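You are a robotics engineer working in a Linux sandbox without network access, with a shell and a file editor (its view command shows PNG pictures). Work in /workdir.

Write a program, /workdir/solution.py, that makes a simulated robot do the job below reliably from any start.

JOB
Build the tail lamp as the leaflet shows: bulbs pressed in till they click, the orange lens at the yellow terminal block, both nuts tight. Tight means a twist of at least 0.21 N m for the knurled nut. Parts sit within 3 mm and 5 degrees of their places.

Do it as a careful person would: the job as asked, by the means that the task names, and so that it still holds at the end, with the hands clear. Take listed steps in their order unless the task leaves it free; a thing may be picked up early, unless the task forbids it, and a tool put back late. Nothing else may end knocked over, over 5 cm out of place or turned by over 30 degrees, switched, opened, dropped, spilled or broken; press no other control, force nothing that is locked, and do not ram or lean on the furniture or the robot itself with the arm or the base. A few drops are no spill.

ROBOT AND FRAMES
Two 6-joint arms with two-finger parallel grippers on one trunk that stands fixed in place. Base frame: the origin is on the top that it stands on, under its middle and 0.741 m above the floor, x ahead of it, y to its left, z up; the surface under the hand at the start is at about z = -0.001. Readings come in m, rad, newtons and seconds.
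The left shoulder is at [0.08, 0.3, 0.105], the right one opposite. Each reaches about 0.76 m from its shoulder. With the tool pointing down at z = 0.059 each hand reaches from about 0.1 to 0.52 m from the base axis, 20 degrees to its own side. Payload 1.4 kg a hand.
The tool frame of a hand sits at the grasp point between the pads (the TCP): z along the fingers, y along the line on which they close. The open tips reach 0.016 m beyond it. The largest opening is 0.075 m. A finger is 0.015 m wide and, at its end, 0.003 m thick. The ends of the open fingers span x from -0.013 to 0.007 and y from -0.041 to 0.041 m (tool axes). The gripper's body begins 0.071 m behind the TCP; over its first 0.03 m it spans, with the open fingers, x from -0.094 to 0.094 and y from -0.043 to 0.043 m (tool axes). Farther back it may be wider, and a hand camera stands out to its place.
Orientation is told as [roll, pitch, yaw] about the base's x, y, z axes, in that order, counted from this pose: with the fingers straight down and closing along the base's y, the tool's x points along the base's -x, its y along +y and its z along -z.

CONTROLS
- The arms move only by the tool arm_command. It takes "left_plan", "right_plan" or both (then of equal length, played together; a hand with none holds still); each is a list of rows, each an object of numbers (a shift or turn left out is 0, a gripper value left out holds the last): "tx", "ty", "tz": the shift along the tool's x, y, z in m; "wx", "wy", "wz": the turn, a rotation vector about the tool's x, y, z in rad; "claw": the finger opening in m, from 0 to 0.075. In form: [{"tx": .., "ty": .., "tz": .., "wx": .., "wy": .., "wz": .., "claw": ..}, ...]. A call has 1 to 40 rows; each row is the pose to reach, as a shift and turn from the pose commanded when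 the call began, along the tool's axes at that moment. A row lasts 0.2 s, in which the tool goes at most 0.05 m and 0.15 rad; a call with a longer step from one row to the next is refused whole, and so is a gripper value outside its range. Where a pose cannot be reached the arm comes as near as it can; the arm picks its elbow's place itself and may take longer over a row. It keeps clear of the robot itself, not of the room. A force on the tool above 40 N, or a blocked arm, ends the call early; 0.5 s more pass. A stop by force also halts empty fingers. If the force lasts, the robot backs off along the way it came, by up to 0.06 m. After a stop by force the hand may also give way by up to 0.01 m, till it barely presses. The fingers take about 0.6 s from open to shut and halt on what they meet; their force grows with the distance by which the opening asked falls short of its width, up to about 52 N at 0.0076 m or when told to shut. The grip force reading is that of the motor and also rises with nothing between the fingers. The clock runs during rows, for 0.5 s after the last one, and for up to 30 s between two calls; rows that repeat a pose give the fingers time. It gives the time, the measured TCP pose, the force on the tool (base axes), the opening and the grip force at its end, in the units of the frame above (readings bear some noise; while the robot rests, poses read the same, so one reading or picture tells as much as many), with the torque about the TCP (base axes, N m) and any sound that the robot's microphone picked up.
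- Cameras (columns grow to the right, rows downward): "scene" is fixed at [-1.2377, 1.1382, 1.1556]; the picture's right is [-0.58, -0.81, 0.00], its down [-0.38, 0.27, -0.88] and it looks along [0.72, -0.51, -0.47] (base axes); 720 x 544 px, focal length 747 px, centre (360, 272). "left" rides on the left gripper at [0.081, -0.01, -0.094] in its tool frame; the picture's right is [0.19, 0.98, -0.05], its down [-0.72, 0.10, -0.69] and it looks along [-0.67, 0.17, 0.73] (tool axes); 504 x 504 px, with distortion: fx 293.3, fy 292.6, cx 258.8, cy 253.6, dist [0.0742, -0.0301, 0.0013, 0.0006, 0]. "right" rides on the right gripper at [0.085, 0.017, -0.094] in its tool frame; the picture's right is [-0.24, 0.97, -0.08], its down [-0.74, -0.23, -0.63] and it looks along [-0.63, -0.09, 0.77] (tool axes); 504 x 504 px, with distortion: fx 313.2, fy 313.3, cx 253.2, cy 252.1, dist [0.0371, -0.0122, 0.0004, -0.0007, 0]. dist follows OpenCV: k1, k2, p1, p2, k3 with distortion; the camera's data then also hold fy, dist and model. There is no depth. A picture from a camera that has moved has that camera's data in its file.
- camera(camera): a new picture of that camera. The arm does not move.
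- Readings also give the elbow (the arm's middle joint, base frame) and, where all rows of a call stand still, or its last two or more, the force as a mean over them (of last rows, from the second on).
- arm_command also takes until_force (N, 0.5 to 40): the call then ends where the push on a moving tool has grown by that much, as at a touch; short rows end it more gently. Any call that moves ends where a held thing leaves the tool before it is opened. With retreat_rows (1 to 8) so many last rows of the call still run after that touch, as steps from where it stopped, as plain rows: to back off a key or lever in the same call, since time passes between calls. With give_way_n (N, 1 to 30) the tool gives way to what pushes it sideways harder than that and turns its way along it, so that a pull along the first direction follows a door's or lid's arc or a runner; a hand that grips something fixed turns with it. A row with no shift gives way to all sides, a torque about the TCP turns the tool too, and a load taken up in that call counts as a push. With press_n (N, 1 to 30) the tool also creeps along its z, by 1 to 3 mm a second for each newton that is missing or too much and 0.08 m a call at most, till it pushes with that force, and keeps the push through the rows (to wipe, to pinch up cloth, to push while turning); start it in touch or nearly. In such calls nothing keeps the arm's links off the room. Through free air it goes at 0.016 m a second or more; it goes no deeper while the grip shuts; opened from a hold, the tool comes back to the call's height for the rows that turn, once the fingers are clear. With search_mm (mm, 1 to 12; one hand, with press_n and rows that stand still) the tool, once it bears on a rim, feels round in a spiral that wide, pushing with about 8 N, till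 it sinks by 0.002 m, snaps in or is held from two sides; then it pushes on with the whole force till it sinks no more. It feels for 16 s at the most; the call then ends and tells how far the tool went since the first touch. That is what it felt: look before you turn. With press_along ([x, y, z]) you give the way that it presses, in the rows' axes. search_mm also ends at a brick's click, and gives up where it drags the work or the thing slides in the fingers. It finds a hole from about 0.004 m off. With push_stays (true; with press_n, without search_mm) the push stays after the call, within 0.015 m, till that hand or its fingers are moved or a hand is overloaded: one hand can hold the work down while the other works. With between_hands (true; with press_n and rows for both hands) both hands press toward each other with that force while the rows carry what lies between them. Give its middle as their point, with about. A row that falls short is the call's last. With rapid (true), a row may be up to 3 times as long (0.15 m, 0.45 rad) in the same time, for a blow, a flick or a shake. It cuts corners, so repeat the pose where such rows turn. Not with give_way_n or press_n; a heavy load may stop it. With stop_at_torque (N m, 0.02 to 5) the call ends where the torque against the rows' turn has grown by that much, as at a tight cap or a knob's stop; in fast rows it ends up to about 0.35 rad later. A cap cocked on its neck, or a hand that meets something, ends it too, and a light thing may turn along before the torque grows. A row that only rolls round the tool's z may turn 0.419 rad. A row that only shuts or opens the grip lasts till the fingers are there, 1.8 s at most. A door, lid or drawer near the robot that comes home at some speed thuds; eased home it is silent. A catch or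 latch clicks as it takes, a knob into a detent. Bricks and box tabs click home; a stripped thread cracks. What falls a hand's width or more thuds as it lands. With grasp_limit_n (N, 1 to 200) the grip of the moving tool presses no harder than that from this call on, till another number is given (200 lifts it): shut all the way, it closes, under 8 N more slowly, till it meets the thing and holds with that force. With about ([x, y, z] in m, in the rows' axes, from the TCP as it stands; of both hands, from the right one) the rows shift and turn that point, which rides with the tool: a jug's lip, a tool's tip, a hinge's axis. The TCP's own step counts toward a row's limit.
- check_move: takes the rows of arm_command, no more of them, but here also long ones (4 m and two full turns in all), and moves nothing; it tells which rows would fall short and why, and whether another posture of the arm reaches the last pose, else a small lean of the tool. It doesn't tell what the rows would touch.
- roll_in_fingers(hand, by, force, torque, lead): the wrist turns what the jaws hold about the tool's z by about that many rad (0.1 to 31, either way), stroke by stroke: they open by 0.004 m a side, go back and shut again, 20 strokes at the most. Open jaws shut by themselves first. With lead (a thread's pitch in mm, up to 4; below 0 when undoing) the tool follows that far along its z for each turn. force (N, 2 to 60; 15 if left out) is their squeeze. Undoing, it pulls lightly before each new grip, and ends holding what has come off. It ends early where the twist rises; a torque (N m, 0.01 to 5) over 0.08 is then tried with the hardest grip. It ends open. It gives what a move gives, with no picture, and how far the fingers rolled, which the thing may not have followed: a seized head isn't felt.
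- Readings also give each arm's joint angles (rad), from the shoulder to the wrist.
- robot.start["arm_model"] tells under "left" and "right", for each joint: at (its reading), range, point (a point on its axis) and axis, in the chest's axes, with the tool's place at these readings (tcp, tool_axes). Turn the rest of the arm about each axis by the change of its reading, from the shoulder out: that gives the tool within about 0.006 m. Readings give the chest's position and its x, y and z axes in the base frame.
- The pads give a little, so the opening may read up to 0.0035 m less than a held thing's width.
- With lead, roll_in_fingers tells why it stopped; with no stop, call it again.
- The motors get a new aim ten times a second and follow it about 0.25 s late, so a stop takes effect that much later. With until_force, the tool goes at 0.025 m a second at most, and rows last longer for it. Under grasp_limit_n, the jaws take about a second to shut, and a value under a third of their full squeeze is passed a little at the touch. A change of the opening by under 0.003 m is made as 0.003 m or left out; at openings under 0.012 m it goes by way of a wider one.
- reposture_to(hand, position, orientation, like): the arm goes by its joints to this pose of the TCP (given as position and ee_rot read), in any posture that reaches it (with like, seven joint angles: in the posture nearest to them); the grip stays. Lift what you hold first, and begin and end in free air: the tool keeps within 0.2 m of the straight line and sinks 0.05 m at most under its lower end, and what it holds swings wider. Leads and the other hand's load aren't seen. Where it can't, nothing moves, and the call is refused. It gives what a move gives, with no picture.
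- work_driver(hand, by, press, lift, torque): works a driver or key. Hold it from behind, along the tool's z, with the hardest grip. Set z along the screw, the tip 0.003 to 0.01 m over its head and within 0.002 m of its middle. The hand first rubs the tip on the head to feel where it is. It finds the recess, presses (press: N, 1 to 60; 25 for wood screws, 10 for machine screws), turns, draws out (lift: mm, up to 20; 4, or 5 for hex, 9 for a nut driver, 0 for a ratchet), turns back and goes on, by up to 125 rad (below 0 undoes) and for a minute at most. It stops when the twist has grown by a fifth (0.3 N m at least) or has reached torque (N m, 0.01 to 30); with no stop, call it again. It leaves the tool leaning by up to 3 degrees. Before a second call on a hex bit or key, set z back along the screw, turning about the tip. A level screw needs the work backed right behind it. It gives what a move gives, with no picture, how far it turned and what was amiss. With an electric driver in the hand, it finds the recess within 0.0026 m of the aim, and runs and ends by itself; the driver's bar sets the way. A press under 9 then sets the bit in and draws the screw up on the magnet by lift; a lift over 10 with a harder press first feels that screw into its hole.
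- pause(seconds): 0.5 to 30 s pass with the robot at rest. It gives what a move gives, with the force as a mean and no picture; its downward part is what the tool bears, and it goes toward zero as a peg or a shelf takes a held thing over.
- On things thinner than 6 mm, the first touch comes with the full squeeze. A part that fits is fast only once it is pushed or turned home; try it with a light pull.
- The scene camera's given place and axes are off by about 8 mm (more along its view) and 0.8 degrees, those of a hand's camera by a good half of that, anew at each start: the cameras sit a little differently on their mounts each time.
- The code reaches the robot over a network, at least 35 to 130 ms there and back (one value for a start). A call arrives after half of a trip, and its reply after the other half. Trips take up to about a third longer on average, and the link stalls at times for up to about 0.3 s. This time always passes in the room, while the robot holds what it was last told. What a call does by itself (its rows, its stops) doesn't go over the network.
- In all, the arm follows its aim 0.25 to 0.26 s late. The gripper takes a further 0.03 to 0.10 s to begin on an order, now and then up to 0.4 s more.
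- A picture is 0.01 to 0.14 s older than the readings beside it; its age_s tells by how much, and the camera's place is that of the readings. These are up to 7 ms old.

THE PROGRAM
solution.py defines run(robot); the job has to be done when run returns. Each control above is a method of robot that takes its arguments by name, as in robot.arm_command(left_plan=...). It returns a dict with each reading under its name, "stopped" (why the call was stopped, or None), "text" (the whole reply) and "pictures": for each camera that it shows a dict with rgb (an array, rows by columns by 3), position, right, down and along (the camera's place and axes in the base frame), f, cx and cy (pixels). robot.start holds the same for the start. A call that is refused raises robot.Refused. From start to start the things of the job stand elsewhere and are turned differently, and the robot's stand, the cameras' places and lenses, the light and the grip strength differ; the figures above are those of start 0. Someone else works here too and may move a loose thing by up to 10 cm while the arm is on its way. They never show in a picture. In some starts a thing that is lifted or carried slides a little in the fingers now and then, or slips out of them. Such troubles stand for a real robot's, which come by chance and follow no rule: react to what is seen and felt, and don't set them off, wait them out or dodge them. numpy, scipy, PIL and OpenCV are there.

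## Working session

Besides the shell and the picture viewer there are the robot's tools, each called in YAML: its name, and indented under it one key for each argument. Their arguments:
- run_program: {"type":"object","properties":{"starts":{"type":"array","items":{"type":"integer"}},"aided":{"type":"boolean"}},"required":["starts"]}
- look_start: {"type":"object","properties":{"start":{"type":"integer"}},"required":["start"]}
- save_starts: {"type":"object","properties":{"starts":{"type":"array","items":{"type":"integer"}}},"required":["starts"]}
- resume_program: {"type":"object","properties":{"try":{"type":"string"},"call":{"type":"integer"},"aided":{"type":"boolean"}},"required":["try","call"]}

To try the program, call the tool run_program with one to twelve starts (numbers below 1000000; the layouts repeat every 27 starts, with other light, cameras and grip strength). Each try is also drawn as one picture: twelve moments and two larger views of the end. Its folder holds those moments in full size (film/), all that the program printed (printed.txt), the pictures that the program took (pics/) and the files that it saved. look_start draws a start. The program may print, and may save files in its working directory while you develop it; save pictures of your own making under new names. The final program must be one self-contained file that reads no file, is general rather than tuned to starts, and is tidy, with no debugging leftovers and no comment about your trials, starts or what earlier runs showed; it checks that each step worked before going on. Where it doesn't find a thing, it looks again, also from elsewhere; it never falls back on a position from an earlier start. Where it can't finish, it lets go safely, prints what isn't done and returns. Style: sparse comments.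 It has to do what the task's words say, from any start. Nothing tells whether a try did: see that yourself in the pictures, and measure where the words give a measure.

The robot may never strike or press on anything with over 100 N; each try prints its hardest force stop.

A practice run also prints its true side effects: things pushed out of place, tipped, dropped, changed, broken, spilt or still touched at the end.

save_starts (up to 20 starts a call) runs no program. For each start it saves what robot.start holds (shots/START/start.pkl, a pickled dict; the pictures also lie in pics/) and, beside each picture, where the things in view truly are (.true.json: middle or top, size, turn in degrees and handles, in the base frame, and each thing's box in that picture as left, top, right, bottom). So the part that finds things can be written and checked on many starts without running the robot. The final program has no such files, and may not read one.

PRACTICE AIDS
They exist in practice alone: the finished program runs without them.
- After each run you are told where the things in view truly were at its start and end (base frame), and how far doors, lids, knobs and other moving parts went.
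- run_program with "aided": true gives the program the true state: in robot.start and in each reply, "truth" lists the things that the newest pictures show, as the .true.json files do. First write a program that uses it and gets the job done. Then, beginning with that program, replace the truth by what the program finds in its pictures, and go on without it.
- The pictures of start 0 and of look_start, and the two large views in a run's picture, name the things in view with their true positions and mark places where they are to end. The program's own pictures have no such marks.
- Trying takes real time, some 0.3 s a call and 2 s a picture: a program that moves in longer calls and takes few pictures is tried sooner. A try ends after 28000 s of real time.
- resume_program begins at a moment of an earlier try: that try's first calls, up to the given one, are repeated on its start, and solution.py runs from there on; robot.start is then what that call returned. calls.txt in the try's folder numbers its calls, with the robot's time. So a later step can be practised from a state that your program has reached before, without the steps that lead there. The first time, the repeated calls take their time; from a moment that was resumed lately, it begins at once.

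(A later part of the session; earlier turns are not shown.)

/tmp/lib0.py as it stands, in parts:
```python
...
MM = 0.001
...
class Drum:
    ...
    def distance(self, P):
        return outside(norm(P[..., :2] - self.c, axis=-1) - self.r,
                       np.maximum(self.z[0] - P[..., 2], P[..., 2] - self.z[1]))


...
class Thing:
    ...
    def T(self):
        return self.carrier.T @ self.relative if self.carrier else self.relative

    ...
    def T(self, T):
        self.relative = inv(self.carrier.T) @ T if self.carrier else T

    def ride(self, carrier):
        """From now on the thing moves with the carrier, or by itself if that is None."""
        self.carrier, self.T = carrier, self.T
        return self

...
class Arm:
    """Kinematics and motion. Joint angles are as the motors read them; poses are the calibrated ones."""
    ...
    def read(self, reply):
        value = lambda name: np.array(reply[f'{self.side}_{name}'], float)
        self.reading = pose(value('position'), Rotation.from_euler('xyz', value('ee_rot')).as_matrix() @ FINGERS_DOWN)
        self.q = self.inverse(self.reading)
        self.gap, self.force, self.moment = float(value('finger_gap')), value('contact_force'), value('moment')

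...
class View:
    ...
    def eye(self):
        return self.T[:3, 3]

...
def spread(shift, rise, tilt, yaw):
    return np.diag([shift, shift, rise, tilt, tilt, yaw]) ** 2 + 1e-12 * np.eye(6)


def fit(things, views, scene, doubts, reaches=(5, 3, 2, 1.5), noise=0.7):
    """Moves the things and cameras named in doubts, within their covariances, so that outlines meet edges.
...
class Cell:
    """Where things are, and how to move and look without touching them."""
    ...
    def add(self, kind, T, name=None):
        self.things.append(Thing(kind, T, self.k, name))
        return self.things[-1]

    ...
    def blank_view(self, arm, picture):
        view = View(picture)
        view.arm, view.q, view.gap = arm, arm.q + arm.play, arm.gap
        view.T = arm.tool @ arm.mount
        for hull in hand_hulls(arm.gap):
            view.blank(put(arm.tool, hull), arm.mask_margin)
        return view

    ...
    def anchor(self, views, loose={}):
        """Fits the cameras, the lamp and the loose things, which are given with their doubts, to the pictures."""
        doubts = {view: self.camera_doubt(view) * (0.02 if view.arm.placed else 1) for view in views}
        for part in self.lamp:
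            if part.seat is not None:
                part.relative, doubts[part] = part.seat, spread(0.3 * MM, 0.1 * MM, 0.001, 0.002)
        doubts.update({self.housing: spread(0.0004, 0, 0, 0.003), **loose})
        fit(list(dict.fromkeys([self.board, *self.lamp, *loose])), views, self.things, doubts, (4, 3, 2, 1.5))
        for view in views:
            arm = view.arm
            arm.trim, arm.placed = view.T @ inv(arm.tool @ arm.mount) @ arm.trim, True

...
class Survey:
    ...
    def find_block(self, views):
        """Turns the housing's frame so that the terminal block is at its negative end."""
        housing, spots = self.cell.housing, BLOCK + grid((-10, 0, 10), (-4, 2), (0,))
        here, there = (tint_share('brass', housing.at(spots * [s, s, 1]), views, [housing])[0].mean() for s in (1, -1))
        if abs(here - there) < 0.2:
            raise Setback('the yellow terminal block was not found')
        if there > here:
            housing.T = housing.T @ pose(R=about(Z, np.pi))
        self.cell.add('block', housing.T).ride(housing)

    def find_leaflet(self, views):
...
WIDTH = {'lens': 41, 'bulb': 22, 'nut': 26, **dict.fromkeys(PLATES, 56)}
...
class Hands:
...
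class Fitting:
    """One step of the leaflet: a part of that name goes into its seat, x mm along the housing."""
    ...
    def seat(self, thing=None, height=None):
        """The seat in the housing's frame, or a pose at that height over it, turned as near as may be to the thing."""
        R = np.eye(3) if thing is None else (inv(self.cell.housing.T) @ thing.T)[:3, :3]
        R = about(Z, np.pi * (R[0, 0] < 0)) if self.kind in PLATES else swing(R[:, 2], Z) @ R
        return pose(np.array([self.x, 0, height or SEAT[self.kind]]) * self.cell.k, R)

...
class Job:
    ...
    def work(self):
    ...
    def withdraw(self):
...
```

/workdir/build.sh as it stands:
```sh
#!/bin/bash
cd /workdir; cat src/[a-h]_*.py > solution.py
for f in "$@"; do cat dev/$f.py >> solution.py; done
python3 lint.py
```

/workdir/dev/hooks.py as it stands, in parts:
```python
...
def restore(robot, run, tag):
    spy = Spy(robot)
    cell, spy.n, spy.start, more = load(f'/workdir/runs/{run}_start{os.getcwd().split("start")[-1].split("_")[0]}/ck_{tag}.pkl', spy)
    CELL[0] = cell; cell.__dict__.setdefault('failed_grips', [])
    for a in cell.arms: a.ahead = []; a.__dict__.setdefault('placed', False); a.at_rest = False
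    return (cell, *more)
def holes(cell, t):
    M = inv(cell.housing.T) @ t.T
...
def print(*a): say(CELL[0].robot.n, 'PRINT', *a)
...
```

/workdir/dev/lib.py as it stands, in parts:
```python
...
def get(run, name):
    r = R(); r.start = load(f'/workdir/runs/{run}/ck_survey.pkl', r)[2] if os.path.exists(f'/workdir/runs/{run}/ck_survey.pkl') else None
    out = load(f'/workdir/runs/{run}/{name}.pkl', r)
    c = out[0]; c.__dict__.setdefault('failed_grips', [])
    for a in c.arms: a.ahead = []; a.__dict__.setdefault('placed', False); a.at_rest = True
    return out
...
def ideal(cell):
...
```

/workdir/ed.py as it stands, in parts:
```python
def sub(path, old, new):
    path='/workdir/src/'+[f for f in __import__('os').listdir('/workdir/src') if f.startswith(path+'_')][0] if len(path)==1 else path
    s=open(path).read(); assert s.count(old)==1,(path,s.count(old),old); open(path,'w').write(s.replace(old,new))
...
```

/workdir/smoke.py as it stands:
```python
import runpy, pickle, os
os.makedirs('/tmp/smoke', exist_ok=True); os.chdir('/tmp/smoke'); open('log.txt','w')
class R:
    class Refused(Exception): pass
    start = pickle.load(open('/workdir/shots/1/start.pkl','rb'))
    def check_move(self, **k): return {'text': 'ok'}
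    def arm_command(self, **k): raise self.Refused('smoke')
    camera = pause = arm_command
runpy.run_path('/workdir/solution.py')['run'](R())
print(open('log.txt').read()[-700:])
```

```bash
cd /workdir && python3 - <<'EOF'
from ed import *
sub('e', """        doubts.update({self.housing: spread(0.0004, 0, 0, 0.003), **loose})
        fit(list(dict.fromkeys([self.board, *self.lamp, *loose])), views, self.things, doubts, (4, 3, 2, 1.5))
""", """        fit([self.board, *self.lamp, *loose], views, self.things, {**doubts, **loose}, (4, 3, 2, 1.5))
""")
sub('e', """            if part.seat is not None:
                part.relative, doubts[part] = part.seat, spread(0.3 * MM, 0.1 * MM, 0.001, 0.002)
""", """            part.relative, doubts[part] = part.seat, spread(0.3 * MM, 0.1 * MM, 0.001, 0.002)
""")
sub('f', """        self.cell.add('block', housing.T).ride(housing)
""", """        housing.seat = housing.T
        self.cell.add('block', housing.T).ride(housing).seat = np.eye(4)
""")
fix="""
    for t in CC.lamp:
        if t.seat is None and t.kind in ('housing', 'block'): t.seat = t.relative
"""
p='/workdir/dev/hooks.py'; s=open(p).read()
s=s.replace("\n    return (cell, *more)",fix.replace('CC','cell')+"    return (cell, *more)"); open(p,'w').write(s)
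p='/workdir/dev/lib.py'; s=open(p).read()
s=s.replace("\n    return out",fix.replace('CC','c')+"    return out"); open(p,'w').write(s)
EOF
cat > dev/t62.py <<'EOF'
# whole job with ideal motion and no vision: catches typos
from lib import *
import lib0
run=sys.argv[1]; cell=get(run,'ck_survey')[0]; ideal(cell)
view=cell.blank_view(cell.left,cell.robot.start['pictures']['left']); view.free[:]=0
Cell.photo=lambda s,a:view
Cell.anchor=lambda *a,**k:None
Hands.check_hold=lambda *a:None
Hands.observe=lambda *a:[view]
lib0.track=lambda *a,**k:1
cur=[None]; n=[0]
_g=Hands.grasp
def grasp(s,arm,t,p): cur[0]=t; _g(s,arm,t,p)
Hands.grasp=grasp
def fingers(self,gap,force=0):
    self.gap=gap or WIDTH[cur[0].kind]*cell.k-.001
    n[0]+=force==200 and not gap; self.moment=np.array([0,0,.5 if n[0]%2==0 and force==200 else .08])
Arm.fingers=fingers
Arm.press=lambda *a,**k:None
_v=Fitting.verify
def verify(s): s.thing.T=cell.housing.T@s.seat(s.thing); _v(s); print('ok',s.name,end='; ')
Fitting.verify=verify
_h=Fitting.has_entered; m=[0]
def he(s,t):
    m[0]+=1; return _h(s,t) and m[0]%3>0
Fitting.has_entered=he
job=Job.__new__(Job); job.cell,job.hands=cell,Hands(cell); job.fittings=[Fitting(cell,*s) for s in Job.STEPS]
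job.work(); job.withdraw(); print(job.undone)
EOF
cd dev && time python3 t62.py 039_start179; cd ..; ./build.sh dbg hooks r_p5; cat dev/r_p5.py; OMP_NUM_THREADS=1 python3 smoke.py
```

```text
ok reflector; ok bulb; ok bulb; Setback: the bulb could not be reached as it lies.
Setback: the bulb was not found.
Setback: the bulb was not found.
Setback: the bulb was not found.
Setback: the bulb was not found.
Setback: the bulb was not found.
Setback: the bulb was not found.
Setback: the bulb was not found.
_run = run
def run(robot):
    try: _run(Spy(robot))
    except Exception: say('EXC', traceback.format_exc())
    import resource; say(f'cpu {time.process_time():.0f} rss {resource.getrusage(0).ru_maxrss // 1024}')
    pickle.dump(CELL[0].robot.log, open('calls.pkl', 'wb'))
2 PRINT Stopped: smoke.
3 PRINT While withdrawing: smoke.
4 PRINT While withdrawing: smoke.
5 PRINT While withdrawing: smoke.
6 PRINT While withdrawing: smoke.
6 PRINT Not fitted: reflector, bulb, bulb, bulb, gasket, orange lens, red lens, white lens, bezel, nut, nut.
cpu 0 rss 121
Traceback (most recent call last):
  File "/workdir/dev/t62.py", line 28, in <module>
    job.work(); job.withdraw(); print(job.undone)
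    ~~~~~~~~^^
  File "/tmp/lib0.py", line 1978, in work
    raise Setback('too many attempts failed')
lib0.Setback: too many attempts failed

real	0m29.977s
user	0m29.487s
sys	0m0.381s
```

```bash
cd /workdir/dev && sed -i 's/^Arm.press=lambda/Arm.settle=Arm.press=lambda/' t62.py && python3 t62.py 039_start179
```

```text
ok reflector; ok bulb; ok bulb; ok bulb; ok gasket; ok orange lens; ok red lens; ok white lens; ok bezel; ok nut; ok nut; []
```

run_program:
  starts: [184,185,186,193,194,196,198,201]

```text
start 184: the program ran to its end; ended at 1438 s after 965 calls; force stops 0; side effects: none; picture: runs/041_start184/film.png
truly, at the start (base frame, m): lamp housing middle [0.234, 0.137, 0.035], turned -90.0 degrees; reflector plate middle [0.23, -0.296, 0.018], turned -90.0 degrees; cork gasket middle [0.313, -0.294, 0.019], turned 94.0 degrees; lamp bezel middle [0.397, -0.287, 0.017], turned 88.0 degrees; orange lens middle [0.353, 0.126, 0.021], turned 54.0 degrees; red lens middle [0.373, 0.028, 0.021], turned -168.0 degrees; white lens middle [0.374, 0.226, 0.021], turned -80.0 degrees; push-in bulb middle [0.253, 0.323, 0.025], turned -8.0 degrees; push-in bulb middle [0.311, 0.301, 0.025], turned 14.0 degrees; push-in bulb middle [0.396, 0.353, 0.016], turned -148.0 degrees; knurled nut middle [0.203, 0.392, 0.015], turned 33.0 degrees; knurled nut middle [0.378, 0.4, 0.015], turned -161.0 degrees; plate board middle [0.309, -0.296, 0.007], turned -90.0 degrees; lamp board middle [0.31, 0.209, 0.007], turned -90.0 degrees; tail lamp leaflet middle [0.594, -0.017, 0.131], turned -89.0 degrees
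truly, at the end (base frame, m): lamp housing middle [0.234, 0.137, 0.035], turned -90.0 degrees; reflector plate middle [0.243, 0.137, 0.033], turned -90.0 degrees; cork gasket middle [0.243, 0.136, 0.038], turned -90.0 degrees; lamp bezel middle [0.243, 0.136, 0.045], turned 90.0 degrees; orange lens middle [0.243, 0.195, 0.05], turned 53.0 degrees; red lens middle [0.243, 0.137, 0.05], turned 158.0 degrees; white lens middle [0.244, 0.08, 0.05], turned -134.0 degrees; knurled nut middle [0.243, 0.253, 0.058], turned -91.0 degrees; knurled nut middle [0.242, 0.021, 0.058], turned 42.0 degrees; plate board middle [0.309, -0.296, 0.007], turned -90.0 degrees; lamp board middle [0.31, 0.209, 0.007], turned -90.0 degrees; tail lamp leaflet middle [0.594, -0.017, 0.131], turned -89.0 degrees; pickup board middle [0.324, -0.02, -0.239], turned -89.0 degrees

start 185: the program ran to its end; ended at 1299 s after 827 calls; force stops 0; side effects: none; picture: runs/041_start185/film.png
truly, at the start (base frame, m): lamp housing middle [0.254, 0.133, 0.032], turned -95.0 degrees; reflector plate middle [0.217, -0.298, 0.014], turned -95.0 degrees; cork gasket middle [0.294, -0.305, 0.015], turned 85.0 degrees; lamp bezel middle [0.375, -0.324, 0.013], turned 89.0 degrees; orange lens middle [0.329, 0.048, 0.018], turned 112.0 degrees; red lens middle [0.355, 0.195, 0.018], turned 132.0 degrees; white lens middle [0.456, 0.269, 0.018], turned 133.0 degrees; push-in bulb middle [0.29, 0.319, 0.022], turned -5.0 degrees; push-in bulb middle [0.347, 0.313, 0.022], turned 6.0 degrees; push-in bulb middle [0.443, 0.344, 0.014], turned -72.0 degrees; knurled nut middle [0.31, 0.408, 0.012], turned 109.0 degrees; knurled nut middle [0.394, 0.363, 0.012], turned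 171.0 degrees; lamp board middle [0.337, 0.199, 0.004], turned -95.0 degrees; plate board middle [0.291, -0.304, 0.004], turned -95.0 degrees; tail lamp leaflet middle [0.606, -0.048, 0.127], turned -97.0 degrees
truly, at the end (base frame, m): lamp housing middle [0.254, 0.132, 0.032], turned -95.0 degrees; reflector plate middle [0.262, 0.131, 0.03], turned -95.0 degrees; cork gasket middle [0.262, 0.131, 0.036], turned 85.0 degrees; lamp bezel middle [0.262, 0.131, 0.043], turned -95.0 degrees; red lens middle [0.263, 0.131, 0.047], turned 81.0 degrees; white lens middle [0.257, 0.072, 0.047], turned 60.0 degrees; knurled nut middle [0.273, 0.248, 0.055], turned -45.0 degrees; knurled nut middle [0.252, 0.015, 0.055], turned -34.0 degrees; plate board middle [0.291, -0.304, 0.004], turned -95.0 degrees; lamp board middle [0.337, 0.199, 0.004], turned -95.0 degrees; tail lamp leaflet middle [0.606, -0.048, 0.127], turned -97.0 degrees; pickup board middle [0.337, -0.022, -0.243], turned -95.0 degrees

start 186: the program ran to its end; ended at 1757 s after 1133 calls; force stops 1, the hardest at 48 N; side effects: none; picture: runs/041_start186/film.png
truly, at the start (base frame, m): lamp housing middle [0.247, 0.165, 0.033], turned -84.0 degrees; reflector plate middle [0.3, -0.265, 0.018], turned -84.0 degrees; cork gasket middle [0.373, -0.258, 0.019], turned 96.0 degrees; lamp bezel middle [0.461, -0.244, 0.017], turned 96.0 degrees; orange lens middle [0.377, 0.176, 0.02], turned 7.0 degrees; red lens middle [0.42, 0.298, 0.02], turned 166.0 degrees; white lens middle [0.386, 0.091, 0.02], turned 125.0 degrees; push-in bulb middle [0.235, 0.389, 0.016], turned 171.0 degrees; push-in bulb middle [0.333, 0.308, 0.016], turned -97.0 degrees; push-in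 bulb middle [0.377, 0.406, 0.016], turned -78.0 degrees; knurled nut middle [0.316, 0.44, 0.013], turned 47.0 degrees; plate board middle [0.37, -0.257, 0.007], turned -84.0 degrees; lamp board middle [0.313, 0.245, 0.006], turned -84.0 degrees; tail lamp leaflet middle [0.635, 0.026, 0.13], turned -84.0 degrees
truly, at the end (base frame, m): lamp housing middle [0.247, 0.166, 0.033], turned -84.0 degrees; reflector plate middle [0.255, 0.168, 0.032], turned -84.0 degrees; cork gasket middle [0.255, 0.168, 0.037], turned 96.0 degrees; lamp bezel middle [0.255, 0.167, 0.044], turned -84.0 degrees; orange lens middle [0.249, 0.225, 0.048], turned 6.0 degrees; red lens middle [0.255, 0.167, 0.048], turned 95.0 degrees; white lens middle [0.262, 0.111, 0.048], turned 89.0 degrees; knurled nut middle [0.268, 0.053, 0.056], turned -4.0 degrees; knurled nut middle [0.243, 0.281, 0.056], turned -41.0 degrees; plate board middle [0.37, -0.257, 0.007], turned -84.0 degrees; lamp board middle [0.313, 0.245, 0.006], turned -84.0 degrees; tail lamp leaflet middle [0.635, 0.026, 0.13], turned -84.0 degrees

start 193: the program ran to its end; ended at 1459 s after 956 calls; force stops 0; side effects: none; picture: runs/041_start193/film.png
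truly, at the start (base frame, m): lamp housing middle [0.269, 0.203, 0.028], turned -91.0 degrees; reflector plate middle [0.255, -0.236, 0.016], turned -91.0 degrees; cork gasket middle [0.329, -0.241, 0.017], turned -94.0 degrees; lamp bezel middle [0.408, -0.24, 0.015], turned 89.0 degrees; orange lens middle [0.397, 0.137, 0.015], turned 168.0 degrees; red lens middle [0.452, 0.295, 0.015], turned 17.0 degrees; white lens middle [0.367, 0.255, 0.015], turned -85.0 degrees; push-in bulb middle [0.353, 0.332, 0.012], turned -37.0 degrees; push-in bulb middle [0.43, 0.359, 0.012], turned -69.0 degrees; knurled nut middle [0.33, 0.428, 0.01], turned -97.0 degrees; knurled nut middle [0.439, 0.477, 0.002], turned -66.0 degrees; lamp board middle [0.338, 0.267, 0.003], turned -91.0 degrees; plate board middle [0.327, -0.238, 0.004], turned -91.0 degrees; tail lamp leaflet middle [0.626, 0.029, 0.128], turned -91.0 degrees
truly, at the end (base frame, m): lamp housing middle [0.269, 0.204, 0.028], turned -91.0 degrees; reflector plate middle [0.276, 0.204, 0.027], turned -92.0 degrees; cork gasket middle [0.277, 0.204, 0.031], turned -91.0 degrees; lamp bezel middle [0.276, 0.204, 0.038], turned 89.0 degrees; orange lens middle [0.279, 0.257, 0.042], turned -167.0 degrees; red lens middle [0.277, 0.204, 0.042], turned -55.0 degrees; white lens middle [0.276, 0.152, 0.042], turned -144.0 degrees; knurled nut middle [0.274, 0.099, 0.049], turned -72.0 degrees; plate board middle [0.327, -0.238, 0.004], turned -91.0 degrees; lamp board middle [0.339, 0.267, 0.003], turned -91.0 degrees; tail lamp leaflet middle [0.626, 0.029, 0.128], turned -91.0 degrees

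start 194: the program ran to its end; ended at 1724 s after 1203 calls; force stops 0; side effects: none; picture: runs/041_start194/film.png
truly, at the start (base frame, m): lamp housing middle [0.282, 0.136, 0.035], turned -95.0 degrees; reflector plate middle [0.244, -0.298, 0.019], turned -95.0 degrees; cork gasket middle [0.318, -0.302, 0.02], turned 87.0 degrees; lamp bezel middle [0.392, -0.312, 0.018], turned 85.0 degrees; orange lens middle [0.388, 0.03, 0.022], turned 129.0 degrees; red lens middle [0.477, 0.256, 0.022], turned -10.0 degrees; white lens middle [0.396, 0.111, 0.022], turned 103.0 degrees; push-in bulb middle [0.317, 0.313, 0.026], turned 53.0 degrees; push-in bulb middle [0.35, 0.325, 0.018], turned -150.0 degrees; push-in bulb middle [0.548, 0.349, 0.01], turned -128.0 degrees; knurled nut middle [0.322, 0.423, 0.009], turned 39.0 degrees; knurled nut middle [0.436, 0.388, 0.016], turned -129.0 degrees; plate board middle [0.313, -0.304, 0.008], turned -95.0 degrees; lamp board middle [0.361, 0.199, 0.008], turned -95.0 degrees; tail lamp leaflet middle [0.631, -0.063, 0.133], turned -96.0 degrees
truly, at the end (base frame, m): lamp housing middle [0.283, 0.136, 0.035], turned -95.0 degrees; reflector plate middle [0.29, 0.135, 0.034], turned -95.0 degrees; cork gasket middle [0.292, 0.135, 0.039], turned 85.0 degrees; lamp bezel middle [0.291, 0.135, 0.046], turned 85.0 degrees; red lens middle [0.291, 0.135, 0.05], turned -74.0 degrees; white lens middle [0.286, 0.08, 0.05], turned 65.0 degrees; knurled nut middle [0.28, 0.024, 0.057], turned 97.0 degrees; plate board middle [0.313, -0.304, 0.008], turned -95.0 degrees; lamp board middle [0.362, 0.199, 0.008], turned -95.0 degrees; tail lamp leaflet middle [0.631, -0.063, 0.133], turned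 -96.0 degrees

start 196: the program ran to its end; ended at 1433 s after 949 calls; force stops 0; side effects: none; picture: runs/041_start196/film.png
truly, at the start (base frame, m): lamp housing middle [0.25, 0.168, 0.026], turned -91.0 degrees; reflector plate middle [0.234, -0.27, 0.012], turned -91.0 degrees; cork gasket middle [0.316, -0.272, 0.013], turned 89.0 degrees; lamp bezel middle [0.399, -0.273, 0.011], turned -90.0 degrees; orange lens middle [0.335, 0.045, 0.013], turned 32.0 degrees; red lens middle [0.456, 0.286, 0.01], turned -131.0 degrees; white lens middle [0.343, 0.171, 0.013], turned 56.0 degrees; push-in bulb middle [0.322, 0.337, 0.017], turned 26.0 degrees; push-in bulb middle [0.36, 0.302, 0.01], turned -25.0 degrees; knurled nut middle [0.403, 0.439, 0.001], turned 44.0 degrees; lamp board middle [0.32, 0.233, 0.001], turned -91.0 degrees; plate board middle [0.311, -0.272, 0.001], turned -91.0 degrees; tail lamp leaflet middle [0.611, 0.089, 0.125], turned -91.0 degrees
truly, at the end (base frame, m): lamp housing middle [0.25, 0.169, 0.026], turned -91.0 degrees; reflector plate middle [0.257, 0.169, 0.025], turned -91.0 degrees; cork gasket middle [0.257, 0.17, 0.029], turned 89.0 degrees; lamp bezel middle [0.257, 0.169, 0.036], turned -91.0 degrees; orange lens middle [0.258, 0.222, 0.04], turned 52.0 degrees; red lens middle [0.258, 0.17, 0.04], turned 156.0 degrees; white lens middle [0.256, 0.117, 0.04], turned 0.0 degrees; knurled nut middle [0.256, 0.064, 0.047], turned 132.0 degrees; plate board middle [0.311, -0.272, 0.001], turned -91.0 degrees; lamp board middle [0.32, 0.234, 0.001], turned -91.0 degrees; tail lamp leaflet middle [0.611, 0.089, 0.125], turned -91.0 degrees

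start 198: the program ran to its end; ended at 1577 s after 1048 calls; force stops 0; side effects: none; picture: runs/041_start198/film.png
truly, at the start (base frame, m): lamp housing middle [0.25, 0.132, 0.032], turned -89.0 degrees; reflector plate middle [0.25, -0.307, 0.02], turned -89.0 degrees; cork gasket middle [0.335, -0.304, 0.02], turned 92.0 degrees; lamp bezel middle [0.411, -0.304, 0.019], turned 91.0 degrees; orange lens middle [0.342, 0.069, 0.019], turned 64.0 degrees; red lens middle [0.356, 0.125, 0.019], turned 49.0 degrees; white lens middle [0.348, 0.189, 0.019], turned -157.0 degrees; push-in bulb middle [0.264, 0.302, 0.023], turned 133.0 degrees; push-in bulb middle [0.335, 0.283, 0.016], turned -169.0 degrees; push-in bulb middle [0.451, 0.253, 0.011], turned -61.0 degrees; knurled nut middle [0.291, 0.357, 0.014], turned 73.0 degrees; knurled nut middle [0.42, 0.358, 0.014], turned -144.0 degrees; plate board middle [0.326, -0.306, 0.008], turned -89.0 degrees; lamp board middle [0.317, 0.199, 0.007], turned -89.0 degrees; tail lamp leaflet middle [0.611, -0.016, 0.131], turned -89.0 degrees
truly, at the end (base frame, m): lamp housing middle [0.25, 0.132, 0.032], turned -89.0 degrees; reflector plate middle [0.257, 0.133, 0.031], turned 91.0 degrees; cork gasket middle [0.257, 0.132, 0.035], turned -89.0 degrees; lamp bezel middle [0.257, 0.132, 0.042], turned -89.0 degrees; red lens middle [0.257, 0.132, 0.046], turned 32.0 degrees; white lens middle [0.258, 0.08, 0.046], turned 150.0 degrees; knurled nut middle [0.259, 0.027, 0.053], turned 17.0 degrees; plate board middle [0.326, -0.306, 0.008], turned -89.0 degrees; lamp board middle [0.318, 0.199, 0.007], turned -89.0 degrees; tail lamp leaflet middle [0.611, -0.016, 0.131],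 turned -89.0 degrees

start 201: the program ran to its end; ended at 1422 s after 967 calls; force stops 0; side effects: none; picture: runs/041_start201/film.png
truly, at the start (base frame, m): lamp housing middle [0.251, 0.252, 0.029], turned -86.0 degrees; reflector plate middle [0.276, -0.179, 0.012], turned -86.0 degrees; cork gasket middle [0.36, -0.172, 0.013], turned 95.0 degrees; lamp bezel middle [0.442, -0.169, 0.01], turned 94.0 degrees; orange lens middle [0.392, 0.339, 0.015], turned -142.0 degrees; red lens middle [0.366, 0.238, 0.015], turned 126.0 degrees; white lens middle [0.382, 0.159, 0.015], turned 158.0 degrees; push-in bulb middle [0.327, 0.404, 0.011], turned 24.0 degrees; push-in bulb middle [0.437, 0.44, 0.011], turned 122.0 degrees; lamp board middle [0.323, 0.33, 0.001], turned -86.0 degrees; plate board middle [0.354, -0.174, 0.001], turned -86.0 degrees; tail lamp leaflet middle [0.619, 0.156, 0.124], turned -84.0 degrees
truly, at the end (base frame, m): lamp housing middle [0.251, 0.252, 0.029], turned -87.0 degrees; reflector plate middle [0.26, 0.252, 0.027], turned -86.0 degrees; cork gasket middle [0.259, 0.253, 0.033], turned 94.0 degrees; lamp bezel middle [0.259, 0.252, 0.04], turned 94.0 degrees; orange lens middle [0.256, 0.311, 0.044], turned -143.0 degrees; red lens middle [0.259, 0.253, 0.044], turned 85.0 degrees; white lens middle [0.263, 0.194, 0.044], turned 112.0 degrees; knurled nut middle [0.252, 0.37, 0.053], turned -6.0 degrees; knurled nut middle [0.266, 0.135, 0.053], turned 175.0 degrees; plate board middle [0.354, -0.174, 0.001], turned -86.0 degrees; lamp board middle [0.323, 0.33, 0.001], turned -86.0 degrees
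```

```bash
cd /workdir; ./sm 041; for d in runs/041_start*; do echo -n "$(basename $d | cut -c10-): "; grep TURN $d/log.txt | awk '{ if (NF==6) printf "%s ", $6; else if ($5=="True") printf "[%s %s %s %s] (%s@%s) | ", $(NF-3), $(NF-2), $(NF-1), $NF, $4, $3; else printf "F " }'; echo -n " snaps "; grep -c "snap" $d/log.txt; done
```

```text
== 041_start184 steps 11 obs 32 cpu 89 rss 417
965 The tail lamp is built.
== 041_start185 steps 11 obs 39 cpu 92 rss 482
260 Setback: the bulb is no longer where it was seen.
827 The tail lamp is built.
== 041_start186 steps 15 obs 32 cpu 111 rss 470
201 Setback: row 1 steps farther than a row can; nothing moved.
208 'stopped in row 4 (left hand): the force on the tool passed its limit at 48 N (the readings are from after the stop)
208 Setback: the left arm was stopped on its way.
640 Setback: the bezel does not sit in its place.
672 Setback: the bezel does not sit in its place.
711 Setback: the bezel does not sit in its place.
745 Setback: the bezel does not sit in its place.
1133 The tail lamp is built.
== 041_start193 steps 11 obs 43 cpu 96 rss 409
181 Setback: the bulb is no longer where it was seen.
956 The tail lamp is built.
== 041_start194 steps 14 obs 77 cpu 129 rss 475
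408 Setback: the red lens is no longer where it was seen.
465 Setback: the red lens does not sit in its place.
638 Setback: the red lens does not go in.
702 Setback: the red lens does not sit in its place.
745 Setback: the red lens does not sit in its place.
1203 The tail lamp is built.
== 041_start196 steps 11 obs 36 cpu 89 rss 460
949 The tail lamp is built.
== 041_start198 steps 12 obs 37 cpu 99 rss 470
618 Setback: the bezel does not sit in its place.
1048 The tail lamp is built.
== 041_start201 steps 11 obs 38 cpu 87 rss 428
750 Setback: the nut is no longer where it was seen.
967 The tail lamp is built.
184: 6 5 7 8 9 11 5 9 7 F [14 29 31 44] (32@42.9) | 8 9 5 1 6 8 6 F F F [38 33 15 50] (31@42.8) |  snaps 3
185: 0 4 8 7 8 6 6 9 14 [True 28 33 57] (32@43.4) | 8 7 12 8 7 8 12 F 44  snaps 3
186: 5 5 8 6 7 8 8 10 5 F [17 25 38 42] (33@43.0) | 9 6 5 3 9 4 7 8 7 F F 43  snaps 3
193: 8 8 9 2 4 0 7 5 F [21 37 35 50] (32@43.1) | 6 8 8 8 6 9 7 6 9 [18 31 27 45] (32@43.2) |  snaps 3
194: 8 13 6 11 9 4 9 8 7 [18 30 38 42] (32@43.4) | 7 6 5 6 6 5 10 8 5 [8 12 17 41] (31@43.4) |  snaps 3
196: 5 10 8 11 11 7 10 4 F [16 22 39 47] (32@43.0) | 10 10 8 8 8 F F F F [17 31 40 49] (32@42.8) |  snaps 3
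198: 10 7 9 8 8 9 7 11 9 F [20 32 39 56] (32@42.9) | 9 10 9 9 10 8 14 F F F [25 35 42 46] (31@42.8) |  snaps 3
201: 8 8 8 9 5 8 9 8 F [True 24 34 49] (33@43.0) | 7 8 5 9 6 7 F F F [12 25 36 55] (31@42.8) |  snaps 3
```

View /workdir/runs/041_start198/film.png

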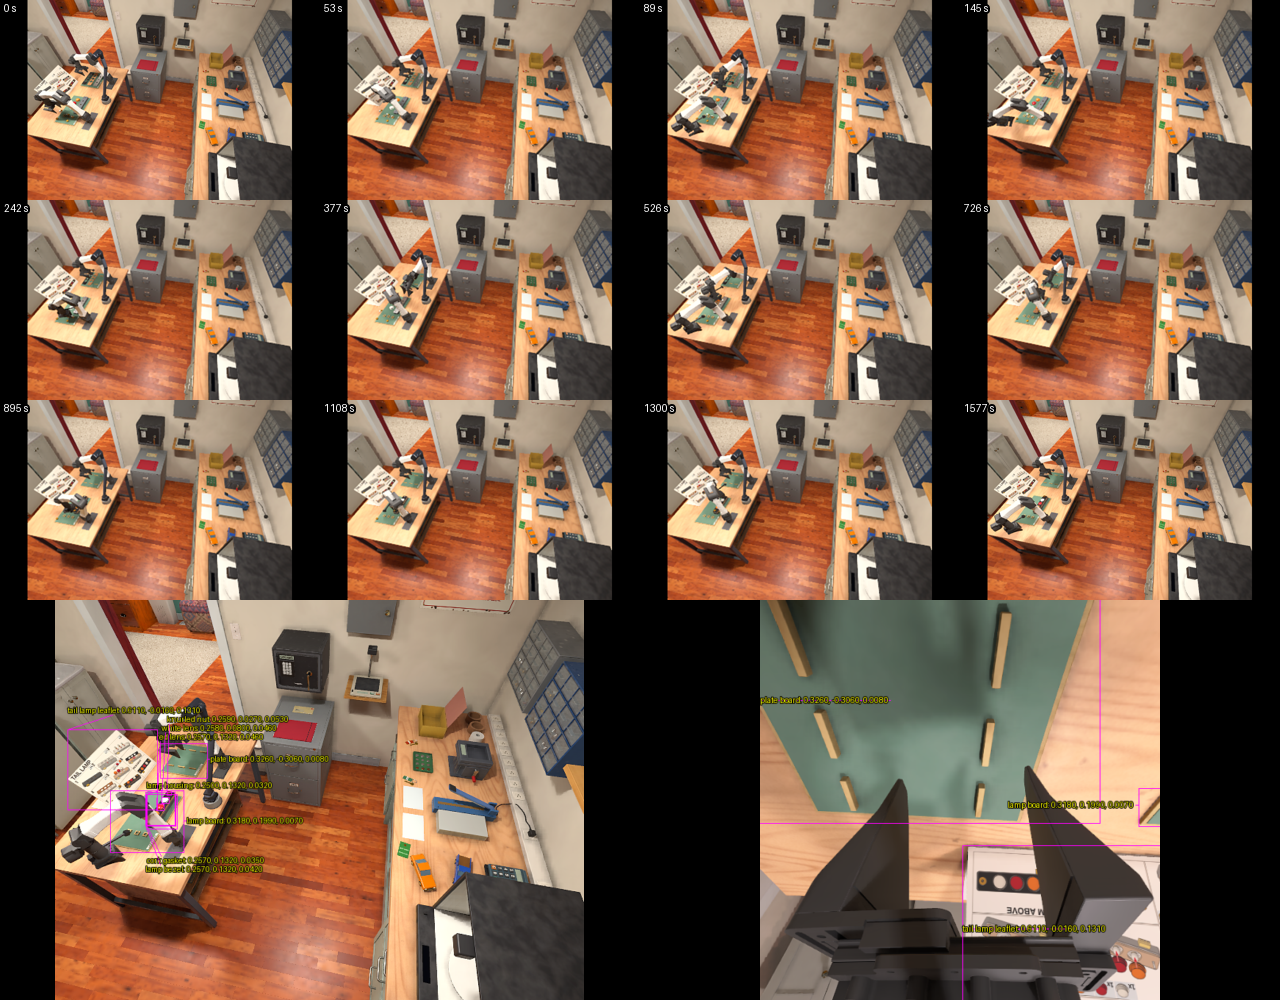

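```bash
cd /workdir && grep -v "CHECKPOINT" runs/041_start186/log.txt | awk '$1>=165 && $1<=235 || /track/ && p {print} {p=($1>=165 && $1<=235)}' | sed 's/  */ /g' | cut -c1-200; cat dev/cl.py; python3 dev/cl.py 041_start186 196 212 q
```

```text
166 VERIFY reflector 0.87 [-0.3 -0.46 25.01] ax [-0.03 -0.28] yaw 179.90
166 STEP bulb -56.0 cpu 37
168 GRASP left bulb [374.57 415.42 15.84] [-0.06 0.85 0.52] cost 6.4 tilt -20.0 gap 39
 track grasp bulb 0.51 credit 0.51 [ -2.86 -1.94 -0.16 -61.83 -12.68 -11.09]
175 settle left 1.1 -> 0.2 in 1 [0.25 0.21 0.14]
176 settle left 1.0 -> 1.0 in 0 [ 0.38 0.44 -0.98]
191 observe bulb [-57.91 -1.47 47.76] ax [1.12 3.86] yaw 88.74 sup [ 0.83 42. 0.72 21. 0.68 46. 0.54 64. ] trim [ 0.14 0.03 -0.22 -1.28 1.02 1.44] grip [13.77 -4.84 31.02] [ 7.37 34.95 -11.13] H [256.
200 arm_command {'left hand out of reach, approached as far as the arm can': "row 3 (row 3: the arm would meet the robot's body; short by 0.007 m and 0.035 rad)"}
201 PRINT Setback: row 1 steps farther than a row can; nothing moved.
203 arm_command {'left hand out of reach, approached as far as the arm can': "row 2 (row 2: the arm would meet the robot's body; short by 0.003 m and 0.0 rad)"}
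208 arm_command {'stopped': 'stopped in row 4 (left hand): the force on the tool passed its limit at 48 N (the readings are from after the stop); the commanded pose is now the measured one', 'stops so
208 PRINT Setback: the left arm was stopped on its way.
209 arm_command {'stops so far': '1, the hardest at 48 N'}
210 arm_command {'stops so far': '1, the hardest at 48 N'}
212 arm_command {'stops so far': '1, the hardest at 48 N'}
213 arm_command {'stops so far': '1, the hardest at 48 N'}
214 arm_command {'stops so far': '1, the hardest at 48 N'}
215 arm_command {'stops so far': '1, the hardest at 48 N'}
216 arm_command {'stops so far': '1, the hardest at 48 N'}
217 arm_command {'stops so far': '1, the hardest at 48 N'}
217 STEP bulb -56.0 cpu 39
220 arm_command {'stops so far': '1, the hardest at 48 N'}
221 pause {'stops so far': '1, the hardest at 48 N'}
222 pause {'stops so far': '1, the hardest at 48 N'}
225 arm_command {'stops so far': '1, the hardest at 48 N'}
226 pause {'stops so far': '1, the hardest at 48 N'}
227 SEARCH bulb [array([391.43, 443. , 31.1 ])] [0.63 0.62 0.45] cpu 43
227 GRASP left bulb [391.43 443. 31.1 ] [-0. -0. 1.] cost 1.1 tilt -5.0 gap 39
230 arm_command {'stops so far': '1, the hardest at 48 N'}
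231 pause {'stops so far': '1, the hardest at 48 N'}
 track grasp bulb 0.67 credit 0.67 [-0.6 -0.68 0.58 0.01 -6.66 0.11]
233 arm_command {'stops so far': '1, the hardest at 48 N'}
234 arm_command {'stops so far': '1, the hardest at 48 N'}
234 settle left 1.1 -> 0.2 in 1 [ 0.03 0.22 -0.55]
235 arm_command {'stops so far': '1, the hardest at 48 N'}
from lib import *
L=pickle.load(open(f'../runs/{sys.argv[1]}/calls.pkl','rb'))
for n,name,k,r in L:
    if int(sys.argv[2])<=n<=int(sys.argv[3]) and name=='arm_command':
        s='left' if 'left_plan' in k else 'right'; row=k[s+'_plan'][-1]
        print(n,s[0],len(k[s+'_plan']),(np.array([row.get(a,0) for a in('tx','ty','tz')])*1e3).round(1),np.array(r[s+'_position'])*1e3,r[s+'_contact_force'],r[s+'_moment'],round(r[s+'_finger_gap']*1e3,1),r['stopped'] or '', np.round(r[s+'_joint angles'],2) if len(sys.argv)>4 else '')Traceback (most recent call last):
  File "/workdir/dev/cl.py", line 2, in <module>
    L=pickle.load(open(f'../runs/{sys.argv[1]}/calls.pkl','rb'))
                  ~~~~^^^^^^^^^^^^^^^^^^^^^^^^^^^^^^^^^^^^^^^^^
FileNotFoundError: [Errno 2] No such file or directory: '../runs/041_start186/calls.pkl'
```

```bash
cd /workdir && grep "TURN" runs/041_start184/log.txt | tail -3; grep "TURN" runs/041_start185/log.txt | tail -2;  grep "TURN" runs/041_start186/log.txt | tail -2; grep "TURN" runs/041_start194/log.txt | tail -1; for s in 186 198; do grep "bezel" runs/041_start$s/log.txt | sed 's/  */ /g; s/trim.*grip/grip/; s/ H .*//' | cut -c1-190 | tail -n +2; done
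```

```text
880 TURN 43.0 31 False 4 5 4 8 4 6 7 8 9 7 6 4 7 9 13 9 6 8 4 6 4 9 7 8 4 3 8 5 8 5 2
917 TURN 42.8 31 False 5 7 2 7 4 9 5 7 9 10 8 6 5 7 7 8 4 4 6 9 3 9 7 7 5 6 4 8 5 8 7
950 TURN 42.8 31 True 10 2 8 5 6 8 6 6 1 11 8 5 8 6 4 7 4 5 10 5 6 10 10 19 25 38 33 15 50
808 TURN 43.1 31 False 9 4 7 6 7 8 4 8 8 9 8 5 9 10 10 8 9 5 7 7 4 7 5 11 7 5 7 9 9 19 30
814 TURN 42.8 31 True 44
1113 TURN 42.8 31 False 10 6 9 8 10 9 10 5 6 7 7 4 6 7 7 8 4 6 8 6 6 7 8 10 6 3 4 8 17 32 37
1120 TURN 42.8 31 True 43
1188 TURN 43.4 31 True 4 5 9 12 8 9 10 6 7 6 7 5 12 6 8 7 8 6 8 6 8 6 8 12 17 41
598 STEP bezel 0 cpu 81
600 GRASP right bezel [ 467.71 -242.89 18.13] [-0. -0.01 1. ] cost 7.4 tilt -24.0 gap 73
 track grasp bezel 0.86 credit 0.87 [ -0.6 -0.85 -1.41 -10.03 2.48 -7.45]
617 LIFT bezel 15.3 [-0.1, -1.0, -3.6] [0.02, -0.01, 0.05]
628 observe bezel [ 0.83 1.76 89.75] ax [-0.93 1.32] yaw 179.57 sup [ 0.78 302. 0.78 265. 0.68 21. 0.47 46. ] grip [-16.15 -0.13 22.29] [-0.18 25.98 0.39]
633 observe bezel [ 0.28 -0.15 50.97] ax [0.82 0.57] yaw 179.81 sup [ 0.76 300. 0.85 264. 0.36 7. 0.65 41. ] grip [-15.89 -0.15 21.67] [-0.55 25.46 0.56]
 track verify bezel 0.42 credit 0.40 [ 0.26 0.13 6.63 -6.18 58.6 -8.59]
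640 VERIFY bezel 0.42 [-0.54 -0.5 44.52] ax [0.07 3.37] yaw 179.54
640 PRINT Setback: the bezel does not sit in its place.
640 STEP bezel 0 cpu 85
651 SEARCH bezel [array([256.67, 165.5 , 52.6 ])] [0.68 0.67 0.66] cpu 87
653 GRASP right bezel [256.67 165.5 52.6 ] [0.17 0.01 0.99] cost 7.1 tilt -29.0 gap 69
 track grasp bezel 0.86 credit 0.86 [-0.86 0.52 -1.58 10.53 26.03 1. ]
 track verify bezel 0.51 credit 0.44 [ 0.96 0.2 5.56 11.63 36.58 0.68]
672 VERIFY bezel 0.51 [-0.04 0.28 43.48] ax [0.93 1.99] yaw -179.90
672 PRINT Setback: the bezel does not sit in its place.
675 STEP bezel 0 cpu 88
686 SEARCH bezel [array([256.62, 166.29, 51.33])] [0.65 0.64 0.63] cpu 91
688 GRASP right bezel [256.62 166.29 51.33] [ 0.19 -0.01 0.98] cost 7.8 tilt -29.0 gap 67
 track grasp bezel 0.85 credit 0.85 [-0.75 0.29 -0.4 -5.67 10.53 0.27]
 track verify bezel 0.52 credit 0.43 [ 0.42 0.04 5.24 3.65 56.81 0.59]
711 VERIFY bezel 0.52 [ 0.05 0.03 43.14] ax [0.61 3.2 ] yaw -179.98
711 PRINT Setback: the bezel does not sit in its place.
711 STEP bezel 0 cpu 91
722 SEARCH bezel [array([256.54, 166.18, 51.48])] [0.71 0.7 0.7 ] cpu 94
724 GRASP right bezel [256.54 166.18 51.48] [ 0.19 -0.01 0.98] cost 7.8 tilt -29.0 gap 67
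 track grasp bezel 0.83 credit 0.81 [-0.6 0.5 -0.59 -4.07 1.51 -2.09]
 track verify bezel 0.50 credit 0.41 [-0.02 -0.11 4.25 26.17 38.72 0.15]
745 VERIFY bezel 0.50 [-0.07 -0.3 42.16] ax [1.77 2.02] yaw 179.97
745 PRINT Setback: the bezel does not sit in its place.
748 STEP bezel 0 cpu 95
759 SEARCH bezel [array([256.56, 166.19, 51.53])] [0.7 0.69 0.68] cpu 97
761 GRASP right bezel [256.56 166.19 51.53] [ 0.19 -0.01 0.98] cost 7.9 tilt -29.0 gap 67
 track grasp bezel 0.84 credit 0.81 [-0.74 0.49 -0.51 -4.22 4.45 -0.76]
 track verify bezel 0.86 credit 0.86 [-0. 0.22 0.06 -3.83 8.96 -0.65]
782 VERIFY bezel 0.86 [-0.21 -0.35 38.06] ax [-0.14 0.54] yaw 179.93
571 STEP bezel 0 cpu 79
573 GRASP right bezel [ 415.43 -304.51 20.89] [-0.01 0.01 1. ] cost 4.4 tilt -15.0 gap 69
 track grasp bezel 0.84 credit 0.82 [-0.5 0.01 0.6 3.79 1.46 3.33]
589 LIFT bezel 15.8 [0.2, -0.4, -3.0] [-0.01, -0.06, -0.02]
602 observe bezel [ 0.6 2.15 97.28] ax [-0.52 0.9 ] yaw 179.60 sup [ 0.71 317. 0.8 259. 0.53 16. 0.48 74. ] grip [-17.37 0.02 18.11] [-0.34 15.08 -0.4 ]
606 observe bezel [ 2.41 0.33 79.86] ax [-0.55 0.65] yaw 179.79 sup [ 0.72 316. 0.8 258. 0.54 9. 0.45 62. ] grip [-17.32 -0.01 18.09] [-0.5 15.04 -0.35]
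611 observe bezel [ 0.68 -0.63 51.89] ax [-0.07 -0.19] yaw 179.78 sup [ 0.73 313. 0.84 248. 0.34 10. 0.41 47. ] grip [-17.23 -0.05 18.18] [-0.66 15.75 -0.29]
 track verify bezel 0.45 credit 0.49 [ 0.23 0.56 6.88 -30.81 78.86 -6.11]
618 VERIFY bezel 0.45 [-0.26 -0.54 45.35] ax [-1.67 4.55] yaw 179.69
618 PRINT Setback: the bezel does not sit in its place.
621 STEP bezel 0 cpu 84
632 SEARCH bezel [array([258.65, 133.91, 50.82])] [0.74 0.74 0.74] cpu 87
634 GRASP right bezel [258.65 133.91 50.82] [0.18 0.04 0.98] cost 6.1 tilt -20.0 gap 68
 track grasp bezel 0.79 credit 0.78 [-0.2 -0.08 -0.6 -0.2 6.27 -1.07]
 track verify bezel 0.85 credit 0.82 [-0.05 0.12 -0.1 0.59 -2.41 0.53]
654 VERIFY bezel 0.85 [ 0.06 -0.3 37.85] ax [ 0.04 -0.14] yaw 179.96
```

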